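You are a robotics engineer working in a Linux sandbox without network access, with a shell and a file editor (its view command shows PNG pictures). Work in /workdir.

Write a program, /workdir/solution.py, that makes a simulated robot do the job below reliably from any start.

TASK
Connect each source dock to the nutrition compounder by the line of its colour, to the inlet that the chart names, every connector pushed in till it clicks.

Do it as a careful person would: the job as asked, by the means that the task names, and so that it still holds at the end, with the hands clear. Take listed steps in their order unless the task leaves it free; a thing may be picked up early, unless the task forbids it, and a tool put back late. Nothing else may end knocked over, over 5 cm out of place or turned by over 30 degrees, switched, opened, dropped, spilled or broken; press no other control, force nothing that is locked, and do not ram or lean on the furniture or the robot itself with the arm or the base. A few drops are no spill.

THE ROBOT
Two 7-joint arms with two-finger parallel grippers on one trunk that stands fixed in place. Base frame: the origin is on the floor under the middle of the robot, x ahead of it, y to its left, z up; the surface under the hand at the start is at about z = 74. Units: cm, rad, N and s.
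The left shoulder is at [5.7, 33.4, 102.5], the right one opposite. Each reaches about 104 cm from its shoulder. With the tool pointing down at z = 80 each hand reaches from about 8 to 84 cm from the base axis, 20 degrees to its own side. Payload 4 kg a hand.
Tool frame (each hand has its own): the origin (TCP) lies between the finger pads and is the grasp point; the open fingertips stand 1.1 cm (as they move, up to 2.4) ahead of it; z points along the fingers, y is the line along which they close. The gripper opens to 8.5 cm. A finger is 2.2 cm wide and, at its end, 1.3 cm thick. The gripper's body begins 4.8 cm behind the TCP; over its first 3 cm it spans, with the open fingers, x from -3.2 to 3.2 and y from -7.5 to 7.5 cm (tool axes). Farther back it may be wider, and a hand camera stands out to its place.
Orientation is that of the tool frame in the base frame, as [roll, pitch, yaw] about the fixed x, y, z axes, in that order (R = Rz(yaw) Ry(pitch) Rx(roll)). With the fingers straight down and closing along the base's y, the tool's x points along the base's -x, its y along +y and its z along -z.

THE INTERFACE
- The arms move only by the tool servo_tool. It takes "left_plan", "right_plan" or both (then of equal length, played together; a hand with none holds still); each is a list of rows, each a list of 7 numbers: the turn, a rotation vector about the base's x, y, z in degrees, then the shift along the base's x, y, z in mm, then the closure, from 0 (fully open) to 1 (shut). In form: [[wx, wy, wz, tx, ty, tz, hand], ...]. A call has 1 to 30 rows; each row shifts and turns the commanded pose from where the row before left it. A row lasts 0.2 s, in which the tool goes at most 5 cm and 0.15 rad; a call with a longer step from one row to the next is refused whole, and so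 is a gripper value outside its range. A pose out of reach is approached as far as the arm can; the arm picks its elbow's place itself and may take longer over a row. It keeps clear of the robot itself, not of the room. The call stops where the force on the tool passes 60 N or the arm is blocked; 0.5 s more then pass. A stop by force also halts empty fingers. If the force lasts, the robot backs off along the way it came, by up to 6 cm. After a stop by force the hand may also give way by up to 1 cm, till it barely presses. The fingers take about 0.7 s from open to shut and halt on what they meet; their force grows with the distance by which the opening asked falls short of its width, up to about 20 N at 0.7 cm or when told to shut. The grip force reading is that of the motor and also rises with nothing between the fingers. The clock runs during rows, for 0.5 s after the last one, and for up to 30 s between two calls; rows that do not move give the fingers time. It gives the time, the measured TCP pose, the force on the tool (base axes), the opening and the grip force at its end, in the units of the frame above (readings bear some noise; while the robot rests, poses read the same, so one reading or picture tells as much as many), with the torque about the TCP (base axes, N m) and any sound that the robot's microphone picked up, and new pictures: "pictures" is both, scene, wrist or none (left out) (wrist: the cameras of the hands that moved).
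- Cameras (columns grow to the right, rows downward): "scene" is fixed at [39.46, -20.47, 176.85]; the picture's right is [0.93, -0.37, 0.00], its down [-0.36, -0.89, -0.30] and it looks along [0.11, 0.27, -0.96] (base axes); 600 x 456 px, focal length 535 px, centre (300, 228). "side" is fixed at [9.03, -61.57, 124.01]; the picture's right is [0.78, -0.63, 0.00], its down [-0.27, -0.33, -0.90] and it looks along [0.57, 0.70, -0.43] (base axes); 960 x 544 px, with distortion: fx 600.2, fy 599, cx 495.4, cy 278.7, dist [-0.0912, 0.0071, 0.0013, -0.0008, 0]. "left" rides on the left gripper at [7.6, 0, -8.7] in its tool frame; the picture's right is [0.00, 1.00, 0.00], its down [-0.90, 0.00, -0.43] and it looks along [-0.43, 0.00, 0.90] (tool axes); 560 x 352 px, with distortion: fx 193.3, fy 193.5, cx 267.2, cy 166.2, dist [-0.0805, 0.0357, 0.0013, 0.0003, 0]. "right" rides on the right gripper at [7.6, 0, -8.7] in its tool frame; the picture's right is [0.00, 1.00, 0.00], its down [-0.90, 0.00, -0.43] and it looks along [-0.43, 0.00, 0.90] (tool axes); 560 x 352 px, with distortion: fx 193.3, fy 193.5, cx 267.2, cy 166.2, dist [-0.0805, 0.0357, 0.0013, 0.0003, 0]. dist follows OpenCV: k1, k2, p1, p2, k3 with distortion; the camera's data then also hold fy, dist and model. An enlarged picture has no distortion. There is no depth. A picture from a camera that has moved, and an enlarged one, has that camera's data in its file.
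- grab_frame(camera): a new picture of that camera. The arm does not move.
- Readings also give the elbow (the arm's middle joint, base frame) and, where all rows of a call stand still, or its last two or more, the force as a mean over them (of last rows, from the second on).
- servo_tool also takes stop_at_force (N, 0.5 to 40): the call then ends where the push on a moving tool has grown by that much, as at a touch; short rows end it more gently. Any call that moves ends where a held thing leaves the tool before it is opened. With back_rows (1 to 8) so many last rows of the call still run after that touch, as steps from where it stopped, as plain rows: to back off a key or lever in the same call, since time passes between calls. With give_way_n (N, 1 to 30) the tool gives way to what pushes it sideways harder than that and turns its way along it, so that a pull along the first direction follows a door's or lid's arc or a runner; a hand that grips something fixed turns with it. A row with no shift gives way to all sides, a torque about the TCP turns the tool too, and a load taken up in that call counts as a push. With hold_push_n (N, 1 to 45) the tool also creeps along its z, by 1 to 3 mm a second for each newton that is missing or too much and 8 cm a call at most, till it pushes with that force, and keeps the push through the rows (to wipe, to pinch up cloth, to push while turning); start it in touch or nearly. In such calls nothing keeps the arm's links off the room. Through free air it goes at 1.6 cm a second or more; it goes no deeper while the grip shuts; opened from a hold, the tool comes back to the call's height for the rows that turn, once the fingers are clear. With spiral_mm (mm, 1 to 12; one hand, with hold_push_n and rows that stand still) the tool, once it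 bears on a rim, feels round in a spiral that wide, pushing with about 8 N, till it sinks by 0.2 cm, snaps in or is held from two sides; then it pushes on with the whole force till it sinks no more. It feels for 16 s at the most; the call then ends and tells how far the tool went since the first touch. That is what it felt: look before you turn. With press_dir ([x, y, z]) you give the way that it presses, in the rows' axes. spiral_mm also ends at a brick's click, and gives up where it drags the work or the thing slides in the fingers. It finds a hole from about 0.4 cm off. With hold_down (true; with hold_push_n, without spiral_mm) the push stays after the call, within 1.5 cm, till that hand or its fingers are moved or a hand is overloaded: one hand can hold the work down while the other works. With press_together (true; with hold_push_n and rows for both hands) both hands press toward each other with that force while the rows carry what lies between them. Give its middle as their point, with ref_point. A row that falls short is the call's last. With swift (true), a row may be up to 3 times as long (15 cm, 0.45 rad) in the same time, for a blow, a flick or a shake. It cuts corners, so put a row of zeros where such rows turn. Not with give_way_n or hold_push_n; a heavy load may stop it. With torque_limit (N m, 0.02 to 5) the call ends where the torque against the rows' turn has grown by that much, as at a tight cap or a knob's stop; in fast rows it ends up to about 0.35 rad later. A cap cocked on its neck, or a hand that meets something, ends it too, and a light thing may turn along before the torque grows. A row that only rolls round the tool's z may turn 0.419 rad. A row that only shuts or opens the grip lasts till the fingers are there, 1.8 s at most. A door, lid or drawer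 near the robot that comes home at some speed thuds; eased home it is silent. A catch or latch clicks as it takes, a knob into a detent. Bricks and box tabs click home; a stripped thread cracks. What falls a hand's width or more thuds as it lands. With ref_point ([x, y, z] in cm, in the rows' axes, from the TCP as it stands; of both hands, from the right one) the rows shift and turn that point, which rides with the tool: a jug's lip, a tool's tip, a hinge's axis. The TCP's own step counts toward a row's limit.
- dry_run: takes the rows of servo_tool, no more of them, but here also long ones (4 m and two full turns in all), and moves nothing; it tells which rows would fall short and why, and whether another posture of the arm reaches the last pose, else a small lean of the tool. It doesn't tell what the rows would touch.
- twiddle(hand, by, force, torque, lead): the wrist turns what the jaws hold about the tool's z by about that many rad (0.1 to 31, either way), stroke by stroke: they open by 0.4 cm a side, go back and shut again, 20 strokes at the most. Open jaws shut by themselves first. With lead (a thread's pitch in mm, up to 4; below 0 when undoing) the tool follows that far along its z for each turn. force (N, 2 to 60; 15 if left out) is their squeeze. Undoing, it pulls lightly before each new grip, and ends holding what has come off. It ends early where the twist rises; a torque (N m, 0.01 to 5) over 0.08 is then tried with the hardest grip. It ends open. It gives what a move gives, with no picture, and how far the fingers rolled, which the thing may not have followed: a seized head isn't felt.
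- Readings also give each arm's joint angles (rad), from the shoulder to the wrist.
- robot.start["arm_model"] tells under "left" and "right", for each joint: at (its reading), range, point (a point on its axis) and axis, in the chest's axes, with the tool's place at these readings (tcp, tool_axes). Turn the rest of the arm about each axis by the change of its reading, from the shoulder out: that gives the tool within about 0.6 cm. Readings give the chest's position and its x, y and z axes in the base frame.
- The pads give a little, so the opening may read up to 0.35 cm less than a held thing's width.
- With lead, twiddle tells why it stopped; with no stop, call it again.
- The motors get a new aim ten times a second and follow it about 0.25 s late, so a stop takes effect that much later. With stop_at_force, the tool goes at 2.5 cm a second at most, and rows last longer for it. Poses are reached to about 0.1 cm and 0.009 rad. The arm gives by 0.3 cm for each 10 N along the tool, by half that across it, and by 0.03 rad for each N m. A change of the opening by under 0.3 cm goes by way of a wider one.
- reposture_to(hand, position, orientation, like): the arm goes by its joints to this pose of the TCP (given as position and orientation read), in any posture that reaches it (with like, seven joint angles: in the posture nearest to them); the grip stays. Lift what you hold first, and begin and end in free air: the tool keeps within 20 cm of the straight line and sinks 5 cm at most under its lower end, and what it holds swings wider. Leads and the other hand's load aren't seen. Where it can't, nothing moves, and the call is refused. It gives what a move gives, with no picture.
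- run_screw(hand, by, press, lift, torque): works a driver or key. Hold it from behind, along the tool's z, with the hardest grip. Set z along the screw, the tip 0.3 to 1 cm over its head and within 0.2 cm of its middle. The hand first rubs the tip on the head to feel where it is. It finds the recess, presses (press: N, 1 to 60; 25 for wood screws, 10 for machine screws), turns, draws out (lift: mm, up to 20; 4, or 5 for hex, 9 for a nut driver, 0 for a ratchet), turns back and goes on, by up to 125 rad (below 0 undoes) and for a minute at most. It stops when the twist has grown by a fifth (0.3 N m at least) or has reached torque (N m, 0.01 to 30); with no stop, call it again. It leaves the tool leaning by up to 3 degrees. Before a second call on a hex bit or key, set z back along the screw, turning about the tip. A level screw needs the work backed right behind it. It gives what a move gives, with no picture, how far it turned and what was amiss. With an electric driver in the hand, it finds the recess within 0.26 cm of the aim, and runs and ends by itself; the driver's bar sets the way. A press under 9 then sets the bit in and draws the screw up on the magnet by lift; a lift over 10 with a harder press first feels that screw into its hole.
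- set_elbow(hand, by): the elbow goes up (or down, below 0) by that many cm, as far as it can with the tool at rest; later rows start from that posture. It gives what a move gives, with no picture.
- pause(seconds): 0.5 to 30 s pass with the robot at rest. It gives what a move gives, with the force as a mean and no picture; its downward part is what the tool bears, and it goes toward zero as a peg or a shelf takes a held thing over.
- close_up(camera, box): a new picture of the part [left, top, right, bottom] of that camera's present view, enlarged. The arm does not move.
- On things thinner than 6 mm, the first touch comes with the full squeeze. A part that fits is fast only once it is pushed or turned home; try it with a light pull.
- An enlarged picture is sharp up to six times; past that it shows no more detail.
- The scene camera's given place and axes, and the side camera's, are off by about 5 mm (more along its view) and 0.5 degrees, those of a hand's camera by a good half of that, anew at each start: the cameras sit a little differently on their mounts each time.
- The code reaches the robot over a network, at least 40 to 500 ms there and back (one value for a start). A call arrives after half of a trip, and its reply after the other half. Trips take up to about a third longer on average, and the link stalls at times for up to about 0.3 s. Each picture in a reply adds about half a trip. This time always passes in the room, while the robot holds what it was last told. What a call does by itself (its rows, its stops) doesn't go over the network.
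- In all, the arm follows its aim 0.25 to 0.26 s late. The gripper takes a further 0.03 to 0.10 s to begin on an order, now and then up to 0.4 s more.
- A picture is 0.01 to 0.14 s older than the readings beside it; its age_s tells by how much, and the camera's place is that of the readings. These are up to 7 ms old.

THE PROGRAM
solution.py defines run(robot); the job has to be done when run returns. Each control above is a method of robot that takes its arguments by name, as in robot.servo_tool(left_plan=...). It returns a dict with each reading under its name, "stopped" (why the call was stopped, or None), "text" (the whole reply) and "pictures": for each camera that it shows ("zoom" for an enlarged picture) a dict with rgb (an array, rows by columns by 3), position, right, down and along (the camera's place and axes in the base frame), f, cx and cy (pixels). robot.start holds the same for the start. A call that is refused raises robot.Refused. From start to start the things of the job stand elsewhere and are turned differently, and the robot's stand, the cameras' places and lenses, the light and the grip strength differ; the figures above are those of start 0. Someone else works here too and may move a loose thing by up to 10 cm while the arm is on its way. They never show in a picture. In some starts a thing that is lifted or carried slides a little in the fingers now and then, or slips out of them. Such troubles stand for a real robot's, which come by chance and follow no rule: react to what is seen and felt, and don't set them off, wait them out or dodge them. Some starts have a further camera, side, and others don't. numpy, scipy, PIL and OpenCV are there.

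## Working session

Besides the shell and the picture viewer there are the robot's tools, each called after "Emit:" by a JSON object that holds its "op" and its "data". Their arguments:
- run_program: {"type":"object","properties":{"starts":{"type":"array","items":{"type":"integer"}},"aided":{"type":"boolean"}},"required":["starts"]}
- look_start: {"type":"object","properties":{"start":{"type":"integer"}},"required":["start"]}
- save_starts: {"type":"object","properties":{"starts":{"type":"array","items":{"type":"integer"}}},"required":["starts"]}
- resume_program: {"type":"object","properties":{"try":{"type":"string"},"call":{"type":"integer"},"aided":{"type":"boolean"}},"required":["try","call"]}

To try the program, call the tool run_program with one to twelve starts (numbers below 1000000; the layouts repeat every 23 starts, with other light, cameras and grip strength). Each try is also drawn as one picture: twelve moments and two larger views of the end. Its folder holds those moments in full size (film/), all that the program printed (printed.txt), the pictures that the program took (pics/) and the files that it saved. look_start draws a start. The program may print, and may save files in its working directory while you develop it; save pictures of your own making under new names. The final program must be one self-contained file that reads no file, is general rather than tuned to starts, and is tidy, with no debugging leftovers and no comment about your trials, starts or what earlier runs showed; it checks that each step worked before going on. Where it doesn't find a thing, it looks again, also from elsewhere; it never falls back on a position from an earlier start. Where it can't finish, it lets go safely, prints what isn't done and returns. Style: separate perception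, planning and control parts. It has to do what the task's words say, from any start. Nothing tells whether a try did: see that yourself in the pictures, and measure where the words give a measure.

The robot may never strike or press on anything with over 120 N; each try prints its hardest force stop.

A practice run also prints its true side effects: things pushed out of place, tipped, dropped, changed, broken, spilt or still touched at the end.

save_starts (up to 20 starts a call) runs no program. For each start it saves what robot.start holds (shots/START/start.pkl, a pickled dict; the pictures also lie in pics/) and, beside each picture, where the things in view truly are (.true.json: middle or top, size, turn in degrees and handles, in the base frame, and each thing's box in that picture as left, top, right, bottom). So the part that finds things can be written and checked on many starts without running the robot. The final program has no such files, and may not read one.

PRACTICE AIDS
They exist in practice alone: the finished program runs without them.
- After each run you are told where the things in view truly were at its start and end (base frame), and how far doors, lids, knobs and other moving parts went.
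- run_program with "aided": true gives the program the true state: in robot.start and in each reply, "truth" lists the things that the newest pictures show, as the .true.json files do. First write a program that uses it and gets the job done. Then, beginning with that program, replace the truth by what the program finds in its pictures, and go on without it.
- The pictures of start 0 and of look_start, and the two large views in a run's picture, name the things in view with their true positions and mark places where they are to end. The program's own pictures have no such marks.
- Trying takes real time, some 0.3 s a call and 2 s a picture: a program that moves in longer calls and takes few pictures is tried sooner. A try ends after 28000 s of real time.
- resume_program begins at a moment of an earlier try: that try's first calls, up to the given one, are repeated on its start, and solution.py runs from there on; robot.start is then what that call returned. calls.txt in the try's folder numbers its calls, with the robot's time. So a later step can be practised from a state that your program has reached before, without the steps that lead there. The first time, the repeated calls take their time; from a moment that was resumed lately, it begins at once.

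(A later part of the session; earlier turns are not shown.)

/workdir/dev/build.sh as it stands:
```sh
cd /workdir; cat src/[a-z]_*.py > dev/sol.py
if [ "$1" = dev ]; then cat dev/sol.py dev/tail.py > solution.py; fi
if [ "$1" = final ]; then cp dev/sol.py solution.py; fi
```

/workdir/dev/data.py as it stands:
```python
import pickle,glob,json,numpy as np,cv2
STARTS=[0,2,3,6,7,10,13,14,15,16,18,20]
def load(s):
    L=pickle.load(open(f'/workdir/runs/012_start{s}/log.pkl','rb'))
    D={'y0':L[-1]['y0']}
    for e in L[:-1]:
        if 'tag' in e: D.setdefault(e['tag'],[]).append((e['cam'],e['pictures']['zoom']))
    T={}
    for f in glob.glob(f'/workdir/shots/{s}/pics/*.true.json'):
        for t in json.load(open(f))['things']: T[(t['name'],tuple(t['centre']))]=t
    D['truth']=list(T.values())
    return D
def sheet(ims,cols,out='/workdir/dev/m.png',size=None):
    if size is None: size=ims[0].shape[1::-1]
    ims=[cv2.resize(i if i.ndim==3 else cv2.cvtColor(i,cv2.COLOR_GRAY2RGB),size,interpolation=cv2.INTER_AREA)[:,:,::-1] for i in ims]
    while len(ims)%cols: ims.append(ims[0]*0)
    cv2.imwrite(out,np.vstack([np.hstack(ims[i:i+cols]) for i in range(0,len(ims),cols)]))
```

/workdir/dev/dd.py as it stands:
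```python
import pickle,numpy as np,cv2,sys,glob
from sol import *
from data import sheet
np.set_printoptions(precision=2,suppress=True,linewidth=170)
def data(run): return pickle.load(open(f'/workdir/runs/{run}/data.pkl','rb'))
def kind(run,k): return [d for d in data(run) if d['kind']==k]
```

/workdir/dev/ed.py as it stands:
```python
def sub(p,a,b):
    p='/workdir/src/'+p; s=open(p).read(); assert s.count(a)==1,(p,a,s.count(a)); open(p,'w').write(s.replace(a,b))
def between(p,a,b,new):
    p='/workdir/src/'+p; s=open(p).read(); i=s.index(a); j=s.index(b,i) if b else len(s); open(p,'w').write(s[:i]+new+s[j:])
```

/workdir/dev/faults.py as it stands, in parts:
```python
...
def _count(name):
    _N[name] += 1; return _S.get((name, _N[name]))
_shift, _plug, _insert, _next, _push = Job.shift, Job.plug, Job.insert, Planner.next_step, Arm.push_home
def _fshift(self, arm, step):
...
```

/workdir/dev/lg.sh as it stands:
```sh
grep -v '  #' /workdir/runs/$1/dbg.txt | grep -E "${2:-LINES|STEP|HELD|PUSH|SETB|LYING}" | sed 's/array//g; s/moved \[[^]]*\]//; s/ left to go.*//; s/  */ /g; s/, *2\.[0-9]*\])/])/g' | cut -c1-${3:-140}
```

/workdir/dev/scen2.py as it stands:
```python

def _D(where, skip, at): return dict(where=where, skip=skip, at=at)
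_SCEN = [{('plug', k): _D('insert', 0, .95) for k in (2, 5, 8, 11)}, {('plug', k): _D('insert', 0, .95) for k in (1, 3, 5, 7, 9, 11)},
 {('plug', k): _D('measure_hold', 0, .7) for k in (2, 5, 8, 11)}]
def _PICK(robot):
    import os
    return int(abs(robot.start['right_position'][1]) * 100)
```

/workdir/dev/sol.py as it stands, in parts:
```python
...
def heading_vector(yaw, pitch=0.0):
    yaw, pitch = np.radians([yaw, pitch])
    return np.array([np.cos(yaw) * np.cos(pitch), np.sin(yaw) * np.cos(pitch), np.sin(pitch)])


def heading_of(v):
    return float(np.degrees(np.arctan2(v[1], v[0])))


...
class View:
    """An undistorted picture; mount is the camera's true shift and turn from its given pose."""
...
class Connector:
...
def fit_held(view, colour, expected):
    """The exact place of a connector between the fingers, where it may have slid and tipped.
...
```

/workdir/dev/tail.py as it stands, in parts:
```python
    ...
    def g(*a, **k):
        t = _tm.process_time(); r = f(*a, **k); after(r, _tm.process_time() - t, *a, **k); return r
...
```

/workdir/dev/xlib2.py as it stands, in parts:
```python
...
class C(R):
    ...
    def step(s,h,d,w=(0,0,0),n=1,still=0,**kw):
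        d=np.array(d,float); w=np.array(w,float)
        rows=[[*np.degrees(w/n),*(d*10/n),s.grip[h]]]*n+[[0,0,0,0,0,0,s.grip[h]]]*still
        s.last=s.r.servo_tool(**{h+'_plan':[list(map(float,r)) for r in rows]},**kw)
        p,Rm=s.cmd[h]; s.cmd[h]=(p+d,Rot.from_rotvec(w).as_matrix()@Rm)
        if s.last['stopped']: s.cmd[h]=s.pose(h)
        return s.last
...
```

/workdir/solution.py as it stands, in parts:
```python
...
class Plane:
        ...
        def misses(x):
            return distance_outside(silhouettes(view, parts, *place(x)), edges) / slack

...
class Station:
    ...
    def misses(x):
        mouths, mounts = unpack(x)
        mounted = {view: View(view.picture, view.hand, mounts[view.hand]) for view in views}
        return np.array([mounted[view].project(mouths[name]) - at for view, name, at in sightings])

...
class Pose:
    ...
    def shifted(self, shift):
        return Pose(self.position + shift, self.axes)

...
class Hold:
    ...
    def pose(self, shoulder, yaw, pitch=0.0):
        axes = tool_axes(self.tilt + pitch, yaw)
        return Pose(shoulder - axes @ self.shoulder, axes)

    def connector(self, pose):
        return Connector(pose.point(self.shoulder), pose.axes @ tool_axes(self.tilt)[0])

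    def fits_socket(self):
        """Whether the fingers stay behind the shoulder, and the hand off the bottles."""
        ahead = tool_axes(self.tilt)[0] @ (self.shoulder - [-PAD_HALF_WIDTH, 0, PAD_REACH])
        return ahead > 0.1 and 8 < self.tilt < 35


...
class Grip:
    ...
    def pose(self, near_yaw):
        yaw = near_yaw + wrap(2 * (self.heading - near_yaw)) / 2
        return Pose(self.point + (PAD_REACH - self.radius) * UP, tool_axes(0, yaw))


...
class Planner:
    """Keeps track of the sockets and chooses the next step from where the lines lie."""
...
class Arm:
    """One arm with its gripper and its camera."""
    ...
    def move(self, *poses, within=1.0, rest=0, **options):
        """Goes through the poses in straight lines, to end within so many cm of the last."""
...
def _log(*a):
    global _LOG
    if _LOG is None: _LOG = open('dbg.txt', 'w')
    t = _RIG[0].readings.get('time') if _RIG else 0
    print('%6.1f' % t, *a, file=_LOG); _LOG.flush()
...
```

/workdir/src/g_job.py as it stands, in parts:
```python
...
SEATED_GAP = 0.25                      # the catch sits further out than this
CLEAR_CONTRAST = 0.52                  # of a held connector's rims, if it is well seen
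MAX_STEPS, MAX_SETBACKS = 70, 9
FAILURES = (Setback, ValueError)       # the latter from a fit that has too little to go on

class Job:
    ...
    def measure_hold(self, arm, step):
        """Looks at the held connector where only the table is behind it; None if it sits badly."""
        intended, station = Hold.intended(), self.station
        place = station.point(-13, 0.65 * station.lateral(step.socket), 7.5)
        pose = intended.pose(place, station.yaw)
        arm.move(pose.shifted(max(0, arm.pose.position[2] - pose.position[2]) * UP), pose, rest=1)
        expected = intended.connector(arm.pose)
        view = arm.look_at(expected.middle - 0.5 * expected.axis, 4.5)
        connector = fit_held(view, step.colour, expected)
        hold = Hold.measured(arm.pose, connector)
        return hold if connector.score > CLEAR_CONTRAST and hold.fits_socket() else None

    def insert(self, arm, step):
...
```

View /workdir/dev/m.png

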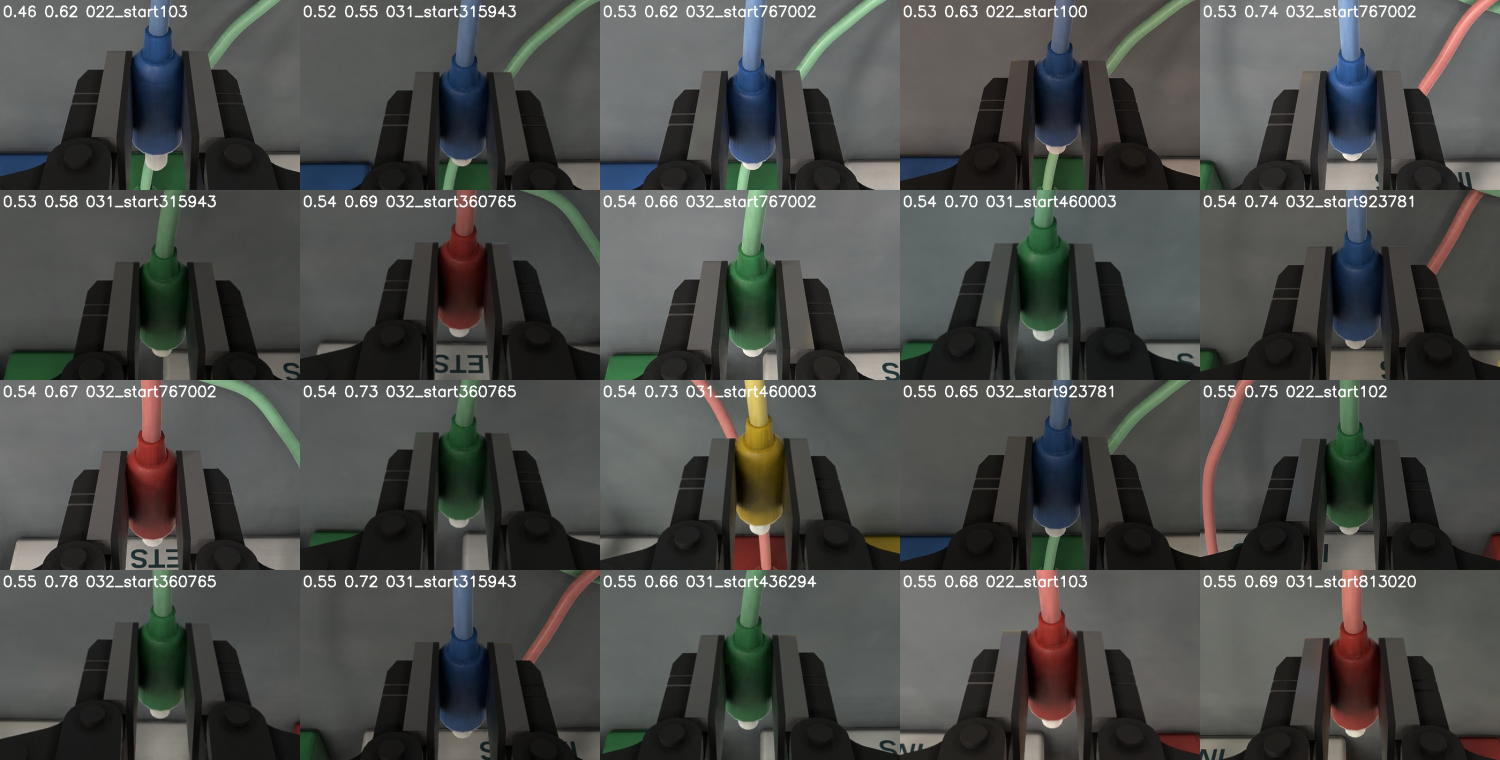

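```bash
cd /workdir && grep HELD runs/01[5-9]*/dbg.txt runs/02*/dbg.txt | awk '$6<0.58' | cut -c1-150 | head -20; cd dev; cat > t45.py <<'E'
from dd import *
R=pickle.load(open('held.pkl','rb'))[::12]
for name,f in dict(slid2=lambda g:Connector(g.shoulder+2.0*g.axis,g.axis),back2=lambda g:Connector(g.shoulder-2.5*g.axis,g.axis),
   rev=lambda g:Connector(g.shoulder-2.7*g.axis,-g.axis),pitch40=lambda g:(lambda a:Connector(g.middle+1.35*a,a))(heading_vector(heading_of(g.axis),45)),
   pitchm40=lambda g:(lambda a:Connector(g.middle+1.35*a,a))(heading_vector(heading_of(g.axis),-45))).items():
    S=[fit_held(View(*d['view']),c,f(Connector(*d['guess']))).score for s,run,c,d in R]
    print(name,np.percentile(S,[0,50,100]))
E
python3 t45.py
```

```text
runs/016_start16/dbg.txt: 414.3 HELD red met 0.40 moved [ 0.13  0.   -0.47] pitch -18.4 ERR [ 0.87 -0.03 -0.57] yaw 9.4 pitch -18.4 true -26
runs/016_start16/dbg.txt: 532.5 HELD red met 0.45 moved [ 0.34 -0.   -0.08] pitch -8.5 ERR [ 0.09 -0.04 -0.11] yaw 12.9 pitch -8.5 true -21
runs/016_start16/dbg.txt: 654.6 HELD red met 0.24 moved [ 0.45  0.   -0.11] pitch -6.3 ERR [ 0.21 -0.01 -0.38] yaw 6.4 pitch -6.3 true -27
runs/016_start16/dbg.txt: 766.2 HELD red met 0.24 moved [ 0.49  0.   -0.03] pitch -4.6 ERR [ 0.12  0.01 -0.32] yaw 5.2 pitch -4.6 true -27
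runs/016_start16/dbg.txt: 802.8 HELD red met 0.24 moved [ 0.47 -0.   -0.28] pitch -20.0 ERR [ 1.02 -0.01 -0.52] yaw -37.0 pitch -20.0 true -33
runs/016_start16/dbg.txt: 930.3 HELD red met 0.47 moved [ 0.03 -0.   -0.38] pitch -15.1 ERR [ 0.75  0.   -0.45] yaw -14.3 pitch -15.1 true -23
runs/018_start39/dbg.txt: 632.7 HELD blue met 0.56 moved [ 0.15 -0.   -0.11] pitch -1.6 ERR [ 0.01 -0.01  0.02] yaw 0.7 pitch -1.6 true 0
runs/019_start30/dbg.txt: 361.5 HELD green met 0.56 moved [ 0.64  0.   -0.3 ] pitch -4.5 ERR [ 0.45  0.01 -0.13] yaw 0.0 pitch -4.5 true 0
runs/019_start30/dbg.txt: 807.5 HELD red met 0.57 moved [ 0.58 -0.   -0.13] pitch -2.7 ERR [ 0.32 -0.04 -0.07] yaw -0.2 pitch -2.7 true 0
slid2 [0.56 0.72 0.79]
back2 [0.24 0.38 0.49]
rev [0.38 0.53 0.63]
pitch40 [0.32 0.4  0.46]
pitchm40 [0.36 0.48 0.58]
```

```bash
cd /workdir/dev && python3 - <<'E'
from ed import *
sub('g_job.py','''        return hold if connector.score > CLEAR_CONTRAST and hold.fits_socket() else None
''','''        least = FAINT_CONTRAST if self.planner.misses[step.colour] > 1 else CLEAR_CONTRAST
        return hold if connector.score > least and hold.fits_socket() else None
''')
sub('g_job.py','''CLEAR_CONTRAST = 0.52                  # of a held connector's rims, if it is well seen
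''','''CLEAR_CONTRAST = 0.52                  # of a held connector's rims, if it is well seen
FAINT_CONTRAST = 0.4                   # what will do once it has been gripped anew
''')
s=open('faults.py').read()
i=s.index('_shift, _plug'); 
s=s[:i]+'''_shift, _plug, _home, _next, _push, _held = Job.shift, Job.plug, Job.push_home, Planner.next_step, Arm.push, fit_held
def _fshift(self, arm, step):
    f = _count('shift'); _DUE[:] = [dict(f)] if f else []; return _shift(self, arm, step)
def _fplug(self, arm, step):
    f = _count('plug'); _DUE[:] = [dict(f)] if f else []; return _plug(self, arm, step)
_WEAK = []
def _fhome(self, arm, step, seat):
    f = _count('home')
    if isinstance(f, tuple): _log('FAULT aim', f); seat = seat.shifted(np.array(f)); arm.move(arm.pose.shifted(np.array(f)), within=0.15)
    elif f: _log('FAULT weak', f); _WEAK.append(f)
    return _home(self, arm, step, seat)
def _fnext(self, lines):
    f = _count('survey')
    if f is not None:
        _log('FAULT moved', f)
        lines = {c: replace(l, points=l.points + f, connectors=[replace(n, shoulder=n.shoulder + f) for n in l.connectors]) for c, l in lines.items()}
    return _next(self, lines)
def _fpush(self, seat, d, most):
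    if _WEAK: f = _WEAK.pop(); return _push(self, seat, d, lambda s: f)
    return _push(self, seat, d, most)
def fit_held(view, colour, expected):
    r = _held(view, colour, expected)
    if _S.get('faint') == colour: r.score = min(r.score, 0.48); _log('FAULT faint')
    return r
Job.shift, Job.plug, Job.push_home, Planner.next_step, Arm.push = _fshift, _fplug, _fhome, _fnext, _fpush
_run1 = run
def run(robot):
    global _S
    _S = _SCEN[_PICK(robot) % len(_SCEN)]; _log('FAULT scen', _PICK(robot) % len(_SCEN)); _run1(robot)
'''
open('faults.py','w').write(s)
open('scen3.py','w').write('''
def _D(where, skip, at): return dict(where=where, skip=skip, at=at)
_SCEN = [{('shift', 1): _D('shift', 0, .5), ('shift', 4): _D('shift', 1, .3), ('plug', 2): _D('pick_up', 0, .8), ('plug', 6): _D('measure_hold', 0, .7), 'faint': 'blue'},
 {('plug', 1): _D('insert', 0, .95), ('plug', 5): _D('insert', 0, .95), ('plug', 9): _D('insert', 0, .5), ('home', 3): 5.0, ('home', 7): 8.0},
 {('survey', 2): (5, 6, 0), ('survey', 6): (-4, 8, 0), ('survey', 9): (3, -5, 0), ('home', 2): (0, .6, 0), ('home', 6): (0, 0, .6), ('home', 9): (0, -.35, -.35), 'faint': 'green'}]
def _PICK(robot):
    return int(abs(robot.start['right_position'][1]) * 100)
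''')
E
cd /workdir; sh dev/build.sh dev; cat dev/scen3.py dev/faults.py >> solution.py; python3 - <<'E'
import pickle
for s in range(23):
    st=pickle.load(open(f'/workdir/shots/{s}/start.pkl','rb')); print(s,int(abs(st['right_position'][1])*100)%3,end='; ')
E
```

```text
0 2; 1 2; 2 0; 3 0; 4 0; 5 0; 6 0; 7 1; 8 1; 9 0; 10 2; 11 2; 12 1; 13 2; 14 1; 15 1; 16 2; 17 2; 18 2; 19 0; 20 1; 21 2; 22 2; 
```

Emit:
{"op": "run_program", "data": {"starts": [2,4,7,14,0,13], "aided": true}}

```text
start 2: the program ran to its end; ended at 1041 s after 518 calls; force stops 0; side effects: none; picture: runs/033_start2/film.png
truly, at the start (base frame, cm): yellow line middle [57.4, -16.8, 74.3]; yellow connector middle [67.8, -8.5, 74.7], turned -83.0 degrees; yellow connector middle [69.5, -22.4, 74.7], turned -83.0 degrees; red line middle [47.3, 8.5, 74.5]; red connector middle [53.1, 19.8, 74.7], turned -62.0 degrees; red connector middle [61.0, 8.6, 74.8], turned -60.0 degrees; green line middle [50.0, -39.4, 74.3]; green connector middle [59.9, -30.5, 74.7], turned -80.0 degrees; green connector middle [62.4, -44.3, 74.7], turned -80.0 degrees; blue line middle [56.3, 5.4, 74.3]; blue connector middle [68.3, 11.2, 74.7], turned -96.0 degrees; blue connector middle [66.8, -2.7, 74.7], turned -95.0 degrees; glucose bottle middle [76.3, 12.0, 87.9], turned -90.0 degrees; amino acid bottle middle [76.3, 20.5, 87.9], turned -90.0 degrees; sterile water bottle middle [76.2, -30.5, 87.9], turned -90.0 degrees; saline bottle middle [76.2, -22.0, 87.9], turned -90.0 degrees
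truly, at the end (base frame, cm): yellow line middle [60.1, 8.8, 77.0]; yellow connector middle [70.1, 20.5, 79.0], turned -90.0 degrees; yellow connector middle [70.1, -2.8, 79.0], turned -91.0 degrees; red line middle [59.7, 2.5, 76.6]; red connector middle [70.1, 12.0, 79.0], turned -90.0 degrees; red connector middle [70.1, -7.2, 79.0], turned -90.0 degrees; green line middle [60.4, -10.0, 76.6]; green connector middle [70.1, 1.6, 79.0], turned -90.0 degrees; green connector middle [70.1, -22.0, 79.0], turned -91.0 degrees; blue line middle [59.6, -20.9, 76.8]; blue connector middle [70.1, -11.6, 79.0], turned -90.0 degrees; blue connector middle [70.1, -30.5, 79.0], turned -90.0 degrees
Setback: the right hand was stopped: the held thing left the tool.
Setback: the left hand was stopped: the held thing left the tool.
Setback: a finger came down on something.
Setback: a finger came down on something.
Setback: the yellow connector is no longer where it was.
Setback: the right hand was stopped: the held thing left the tool.
Setback: the right hand was stopped: the held thing left the tool.
Setback: the blue connector has to be gripped anew.
All eight connectors have clicked in.

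start 4: the program ran to its end; ended at 900 s after 498 calls; force stops 0; side effects: none; picture: runs/033_start4/film.png
truly, at the start (base frame, cm): yellow line middle [47.2, 2.5, 74.3]; yellow connector middle [59.6, 7.3, 74.7], turned -100.0 degrees; yellow connector middle [57.0, -6.4, 74.7], turned -100.0 degrees; red line middle [45.0, 27.9, 74.3]; red connector middle [56.8, 34.1, 74.7], turned -94.0 degrees; red connector middle [55.8, 20.2, 74.7], turned -94.0 degrees; green line middle [51.3, -26.1, 74.3]; green connector middle [64.6, -24.9, 74.7], turned -117.0 degrees; green connector middle [58.2, -37.4, 74.7], turned -117.0 degrees; blue line middle [56.8, 15.0, 74.3]; blue connector middle [64.8, 25.7, 74.7], turned -68.0 degrees; blue connector middle [69.9, 12.7, 74.7], turned -68.0 degrees; sterile water bottle middle [76.2, -25.5, 87.9], turned -90.0 degrees; saline bottle middle [76.2, -17.0, 87.9], turned -90.0 degrees; amino acid bottle middle [76.3, 25.5, 87.9], turned -90.0 degrees; glucose bottle middle [76.3, 17.0, 87.9], turned -90.0 degrees
truly, at the end (base frame, cm): yellow line middle [60.1, 13.7, 77.0]; yellow connector middle [70.1, 25.5, 78.9], turned -90.0 degrees; yellow connector middle [70.1, 2.2, 79.0], turned -90.0 degrees; red line middle [59.6, 7.3, 76.7]; red connector middle [70.1, 17.0, 78.9], turned -90.0 degrees; red connector middle [70.1, -2.2, 79.0], turned -90.0 degrees; green line middle [60.3, -5.1, 76.7]; green connector middle [70.1, 6.6, 79.0], turned -90.0 degrees; green connector middle [70.1, -17.0, 79.0], turned -90.0 degrees; blue line middle [59.5, -16.4, 78.3]; blue connector middle [70.1, -25.5, 78.9], turned 91.0 degrees; blue connector middle [70.1, -6.6, 79.0], turned 90.0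 degrees
Setback: the right hand was stopped: the held thing left the tool.
Setback: the right hand was stopped: the held thing left the tool.
Setback: the right hand was stopped: the held thing left the tool.
Setback: the right hand was stopped: the held thing left the tool.
Setback: the blue connector has to be gripped anew.
All eight connectors have clicked in.

start 7: the program ran to its end; ended at 896 s after 543 calls; force stops 0; side effects: none; picture: runs/033_start7/film.png
truly, at the start (base frame, cm): yellow line middle [49.0, -10.8, 74.4]; yellow connector middle [53.1, 2.0, 74.7], turned -51.0 degrees; yellow connector middle [61.9, -9.0, 74.7], turned -51.0 degrees; red line middle [55.6, 32.7, 74.3]; red connector middle [68.8, 32.6, 74.7], turned -122.0 degrees; red connector middle [61.4, 20.7, 74.7], turned -122.0 degrees; green line middle [52.9, -30.1, 74.3]; green connector middle [60.7, -19.4, 74.7], turned -68.0 degrees; green connector middle [66.0, -32.4, 74.7], turned -68.0 degrees; blue line middle [48.7, -0.4, 74.3]; blue connector middle [61.9, 0.4, 74.7], turned -118.0 degrees; blue connector middle [55.4, -11.9, 74.7], turned -118.0 degrees; glucose bottle middle [76.3, 12.0, 87.9], turned -90.0 degrees; amino acid bottle middle [76.3, 20.5, 87.9], turned -90.0 degrees; saline bottle middle [76.2, -22.0, 87.9], turned -90.0 degrees; sterile water bottle middle [76.2, -30.5, 87.9], turned -90.0 degrees
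truly, at the end (base frame, cm): yellow line middle [60.2, 8.5, 77.3]; yellow connector middle [70.1, 20.5, 79.0], turned -90.0 degrees; yellow connector middle [70.1, -2.8, 79.0], turned -90.0 degrees; red line middle [59.7, 3.0, 76.8]; red connector middle [70.1, 12.0, 79.0], turned -90.0 degrees; red connector middle [70.1, -7.2, 79.0], turned -91.0 degrees; green line middle [60.3, -10.1, 76.9]; green connector middle [70.1, 1.6, 79.0], turned -90.0 degrees; green connector middle [70.1, -22.0, 79.0], turned -90.0 degrees; blue line middle [59.5, -21.0, 76.8]; blue connector middle [70.0, -11.6, 79.0], turned -90.0 degrees; blue connector middle [70.1, -30.5, 79.0], turned -90.0 degrees
Setback: the left hand was stopped: the held thing left the tool.
Setback: the left hand was stopped: the held thing left the tool.
Setback: there is no room to take the red line.
Setback: the left hand was stopped: the held thing left the tool.
All eight connectors have clicked in.

start 14: the program ran to its end; ended at 1034 s after 541 calls; force stops 0; side effects: none; picture: runs/033_start14/film.png
truly, at the start (base frame, cm): yellow line middle [52.0, -25.4, 74.3]; yellow connector middle [61.1, -15.7, 74.7], turned -75.0 degrees; yellow connector middle [64.7, -29.2, 74.7], turned -75.0 degrees; red line middle [46.8, 10.6, 74.5]; red connector middle [57.4, 18.7, 74.7], turned -86.0 degrees; red connector middle [58.6, 4.2, 74.8], turned -87.0 degrees; green line middle [51.5, -46.1, 74.3]; green connector middle [61.6, -37.4, 74.7], turned -81.0 degrees; green connector middle [63.7, -51.3, 74.7], turned -81.0 degrees; blue line middle [55.3, 6.1, 74.3]; blue connector middle [65.2, 15.1, 74.7], turned -79.0 degrees; blue connector middle [67.7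, 1.3, 74.7], turned -79.0 degrees; glucose bottle middle [76.3, 7.0, 87.9], turned -90.0 degrees; sterile water bottle middle [76.2, -35.5, 87.9], turned -90.0 degrees; amino acid bottle middle [76.3, 15.5, 87.9], turned -90.0 degrees; saline bottle middle [76.2, -27.0, 87.9], turned -90.0 degrees
truly, at the end (base frame, cm): yellow line middle [60.1, 3.7, 77.2]; yellow connector middle [70.1, 15.5, 79.0], turned -90.0 degrees; yellow connector middle [70.1, -7.8, 79.0], turned -90.0 degrees; red line middle [59.6, -2.7, 76.8]; red connector middle [70.2, 7.0, 79.0], turned -90.0 degrees; red connector middle [70.1, -12.2, 79.0], turned -90.0 degrees; green line middle [60.3, -15.1, 76.8]; green connector middle [70.1, -3.4, 79.0], turned -89.0 degrees; green connector middle [70.1, -27.0, 79.0], turned -90.0 degrees; blue line middle [59.5, -26.0, 76.8]; blue connector middle [70.1, -16.6, 79.0], turned -90.0 degrees; blue connector middle [70.1, -35.5, 79.0], turned -90.0 degrees
Setback: the right hand was stopped: the held thing left the tool.
Setback: the left hand was stopped: the held thing left the tool.
Setback: the left hand was stopped: the held thing left the tool.
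All eight connectors have clicked in.

start 0: the program ran to its end; ended at 906 s after 460 calls; force stops 0; side effects: none; picture: runs/033_start0/film.png
truly, at the start (base frame, cm): yellow line middle [55.5, 9.2, 74.3]; yellow connector middle [68.0, 13.8, 74.7], turned -102.0 degrees; yellow connector middle [65.1, 0.1, 74.7], turned -102.0 degrees; red line middle [48.9, 31.3, 74.3]; red connector middle [56.6, 42.2, 74.7], turned -67.0 degrees; red connector middle [62.1, 29.3, 74.7], turned -67.0 degrees; green line middle [45.0, -25.0, 74.3]; green connector middle [55.0, -16.3, 74.7], turned -81.0 degrees; green connector middle [57.3, -30.1, 74.7], turned -80.0 degrees; blue line middle [46.7, 15.6, 74.4]; blue connector middle [59.7, 18.3, 74.7], turned -110.0 degrees; blue connector middle [54.9, 5.1, 74.8], turned -110.0 degrees; amino acid bottle middle [76.3, 30.5, 87.9], turned -90.0 degrees; glucose bottle middle [76.3, 22.0, 87.9], turned -90.0 degrees; saline bottle middle [76.3, -12.0, 87.9], turned -90.0 degrees; sterile water bottle middle [76.3, -20.5, 87.9], turned -90.0 degrees
truly, at the end (base frame, cm): yellow line middle [60.0, 18.7, 77.6]; yellow connector middle [70.1, 30.5, 79.0], turned -90.0 degrees; yellow connector middle [70.1, 7.2, 79.0], turned -90.0 degrees; red line middle [59.6, 12.4, 76.5]; red connector middle [70.1, 22.0, 79.0], turned -90.0 degrees; red connector middle [70.1, 2.8, 78.9], turned -90.0 degrees; green line middle [60.1, -0.8, 77.6]; green connector middle [70.1, -12.0, 79.0], turned 90.0 degrees; green connector middle [70.1, 11.6, 79.0], turned -90.0 degrees; blue line middle [59.5, -10.9, 77.0]; blue connector middle [70.1, -1.6, 79.0], turned -90.0 degrees; blue connector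 middle [70.1, -20.5, 79.0], turned -90.0 degrees
Setback: the red connector is no longer where it was.
Setback: the green connector has to be gripped anew.
Setback: the green connector has to be gripped anew.
All eight connectors have clicked in.

start 13: the program ran to its end; ended at 943 s after 471 calls; force stops 0; side effects: none; picture: runs/033_start13/film.png
truly, at the start (base frame, cm): yellow line middle [49.3, 2.1, 74.4]; yellow connector middle [57.7, 12.6, 74.8], turned -69.0 degrees; yellow connector middle [62.3, -0.8, 74.7], turned -71.0 degrees; red line middle [42.5, 22.3, 74.4]; red connector middle [53.5, 31.6, 74.7], turned -76.0 degrees; red connector middle [53.8, 15.6, 74.8], turned -87.0 degrees; green line middle [64.1, -27.8, 74.3]; green connector middle [70.5, -16.2, 74.7], turned -60.0 degrees; green connector middle [77.4, -28.3, 74.7], turned -60.0 degrees; blue line middle [54.3, 16.1, 74.3]; blue connector middle [67.5, 17.8, 74.7], turned -114.0 degrees; blue connector middle [61.6, 5.0, 74.7], turned -115.0 degrees; amino acid bottle middle [76.3, 30.5, 87.9], turned -90.0 degrees; saline bottle middle [76.2, -12.0, 87.9], turned -90.0 degrees; glucose bottle middle [76.3, 22.0, 87.9], turned -90.0 degrees; sterile water bottle middle [76.2, -20.5, 87.9], turned -90.0 degrees
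truly, at the end (base frame, cm): yellow line middle [60.1, 18.7, 77.1]; yellow connector middle [70.1, 30.5, 79.0], turned -90.0 degrees; yellow connector middle [70.1, 7.2, 79.0], turned -90.0 degrees; red line middle [59.6, 12.3, 76.7]; red connector middle [70.2, 22.0, 79.0], turned -90.0 degrees; red connector middle [70.1, 2.8, 78.9], turned -90.0 degrees; green line middle [60.3, -0.1, 76.7]; green connector middle [70.1, 11.6, 79.0], turned -90.0 degrees; green connector middle [70.1, -12.0, 79.0], turned -90.0 degrees; blue line middle [59.6, -11.0, 76.7]; blue connector middle [70.1, -1.6, 79.0], turned -90.0 degrees; blue connector middle [70.1, -20.5, 79.0], turned -90.0 degrees
Setback: the green connector is no longer where it was.
Setback: the green connector has to be gripped anew.
Setback: the green connector is no longer where it was.
Setback: the green connector has to be gripped anew.
All eight connectors have clicked in.
```

```bash
cd /workdir && sh dev/lg.sh 033_start0 'FAULT|PUSH|SETB' 130 | head -40; sh dev/lg.sh 033_start7 'FAULT|PUSH|SETB' 130 | head -30; sh dev/build.sh final; awk 'length>100' solution.py | wc -l; python3 - <<'E'
import ast,re,collections
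s=open('/workdir/solution.py').read(); t=ast.parse(s)
names=[]
for n in ast.walk(t):
    if isinstance(n,(ast.FunctionDef,ast.ClassDef)): names.append(n.name)
for n in t.body:
    if isinstance(n,ast.Assign):
        for x in ast.walk(n.targets[0]):
            if isinstance(x,ast.Name): names.append(x.id)
    if isinstance(n,(ast.Import,ast.ImportFrom)): names+= [a.asname or a.name for a in n.names]
print('unused',[n for n in names if len(re.findall(r'\b'+n+r'\b',s))<2 and not n.startswith('__')])
print([l for l in s.split('\n') if re.search(r'open\(|pickle|truth|trial|start \d|TODO|debug',l)])
E
wc -l solution.py
```

```text
 0.0 FAULT scen 2
 130.2 FAULT moved (5, 6, 0)
 310.4 PUSH in True snaps 1 grip 19.6 togo [-0.11 0.04 -0.05]
 321.6 FAULT moved (-4, 8, 0)
 332.4 SETBACK the red connector is no longer where it was
 368.2 FAULT aim (0, 0.6, 0)
 378.8 PUSH in True snaps 1 grip 19.8 togo [ 1.27 -0.01 0.15]
 382.8 PUSH out False snaps 1 grip 19.5 togo [0.72 0.01 0.03]
 409.5 PUSH in True snaps 2 grip 19.6 togo [-0.01 0.08 0.04]
 449.4 FAULT faint
 457.7 SETBACK the green connector has to be gripped anew
 469.0 FAULT moved (3, -5, 0)
 493.9 FAULT faint
 517.0 PUSH in True snaps 3 grip 19.1 togo [-0.05 0.05 -0.04]
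 553.2 FAULT faint
 561.0 SETBACK the green connector has to be gripped anew
 599.9 FAULT faint
 622.6 PUSH in True snaps 4 grip 19.6 togo [ 0.14 -0.01 -0.07]
 658.5 FAULT aim (0, 0, 0.6)
 677.8 PUSH in True snaps 5 grip 19.4 togo [0.13 0.03 0.26]
 733.0 PUSH in True snaps 6 grip 19.8 togo [ 0.03 0.13 -0.02]
 788.0 PUSH in True snaps 7 grip 19.7 togo [-0.02 0. 0.01]
 829.6 FAULT aim (0, -0.35, -0.35)
 840.3 PUSH in True snaps 7 grip 19.7 togo [1.27 0.02 0.01]
 844.2 PUSH out False snaps 7 grip 20.3 togo [0.7 0.05 0.03]
 872.3 PUSH in True snaps 8 grip 20.3 togo [-0.04 -0.09 0.02]
 0.0 FAULT scen 1
 243.6 FAULT drop in insert
 248.5 SETBACK the left hand was stopped: the held thing left the tool
 301.6 PUSH in True snaps 1 grip 22.4 togo [-0.08 0.09 -0. ]
 350.2 PUSH in True snaps 2 grip 23.1 togo [-0.05 0.07 0.08]
 382.6 FAULT weak 5.0
 392.9 PUSH in True snaps 2 grip 22.9 togo [ 0.64 0.05 -0.06]
 398.3 PUSH out False snaps 2 grip 23.0 togo [ 0.63 0.04 -0.02]
 419.5 PUSH in True snaps 3 grip 22.4 togo [0.09 0.06 0.04]
 448.5 FAULT drop in insert
 453.5 SETBACK the left hand was stopped: the held thing left the tool
 471.9 SETBACK there is no room to take the red line
 564.9 PUSH in True snaps 4 grip 22.9 togo [-0.05 0.14 0.01]
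 608.4 PUSH in True snaps 5 grip 23.2 togo [0.17 0.05 0.01]
 640.3 FAULT weak 8.0
 652.7 PUSH in True snaps 5 grip 22.6 togo [0.46 0.05 0.01]
 660.5 PUSH out False snaps 5 grip 22.1 togo [0.7 0.01 0.01]
 682.7 PUSH in True snaps 6 grip 22.6 togo [0. 0.06 0.05]
 709.7 FAULT drop in insert
 714.2 SETBACK the left hand was stopped: the held thing left the tool
 815.6 PUSH in True snaps 7 grip 22.7 togo [-0.04 0.1 -0.04]
 866.3 PUSH in True snaps 8 grip 23.0 togo [-0.06 0.17 -0.02]
0
unused []
[]
1637 solution.py
```

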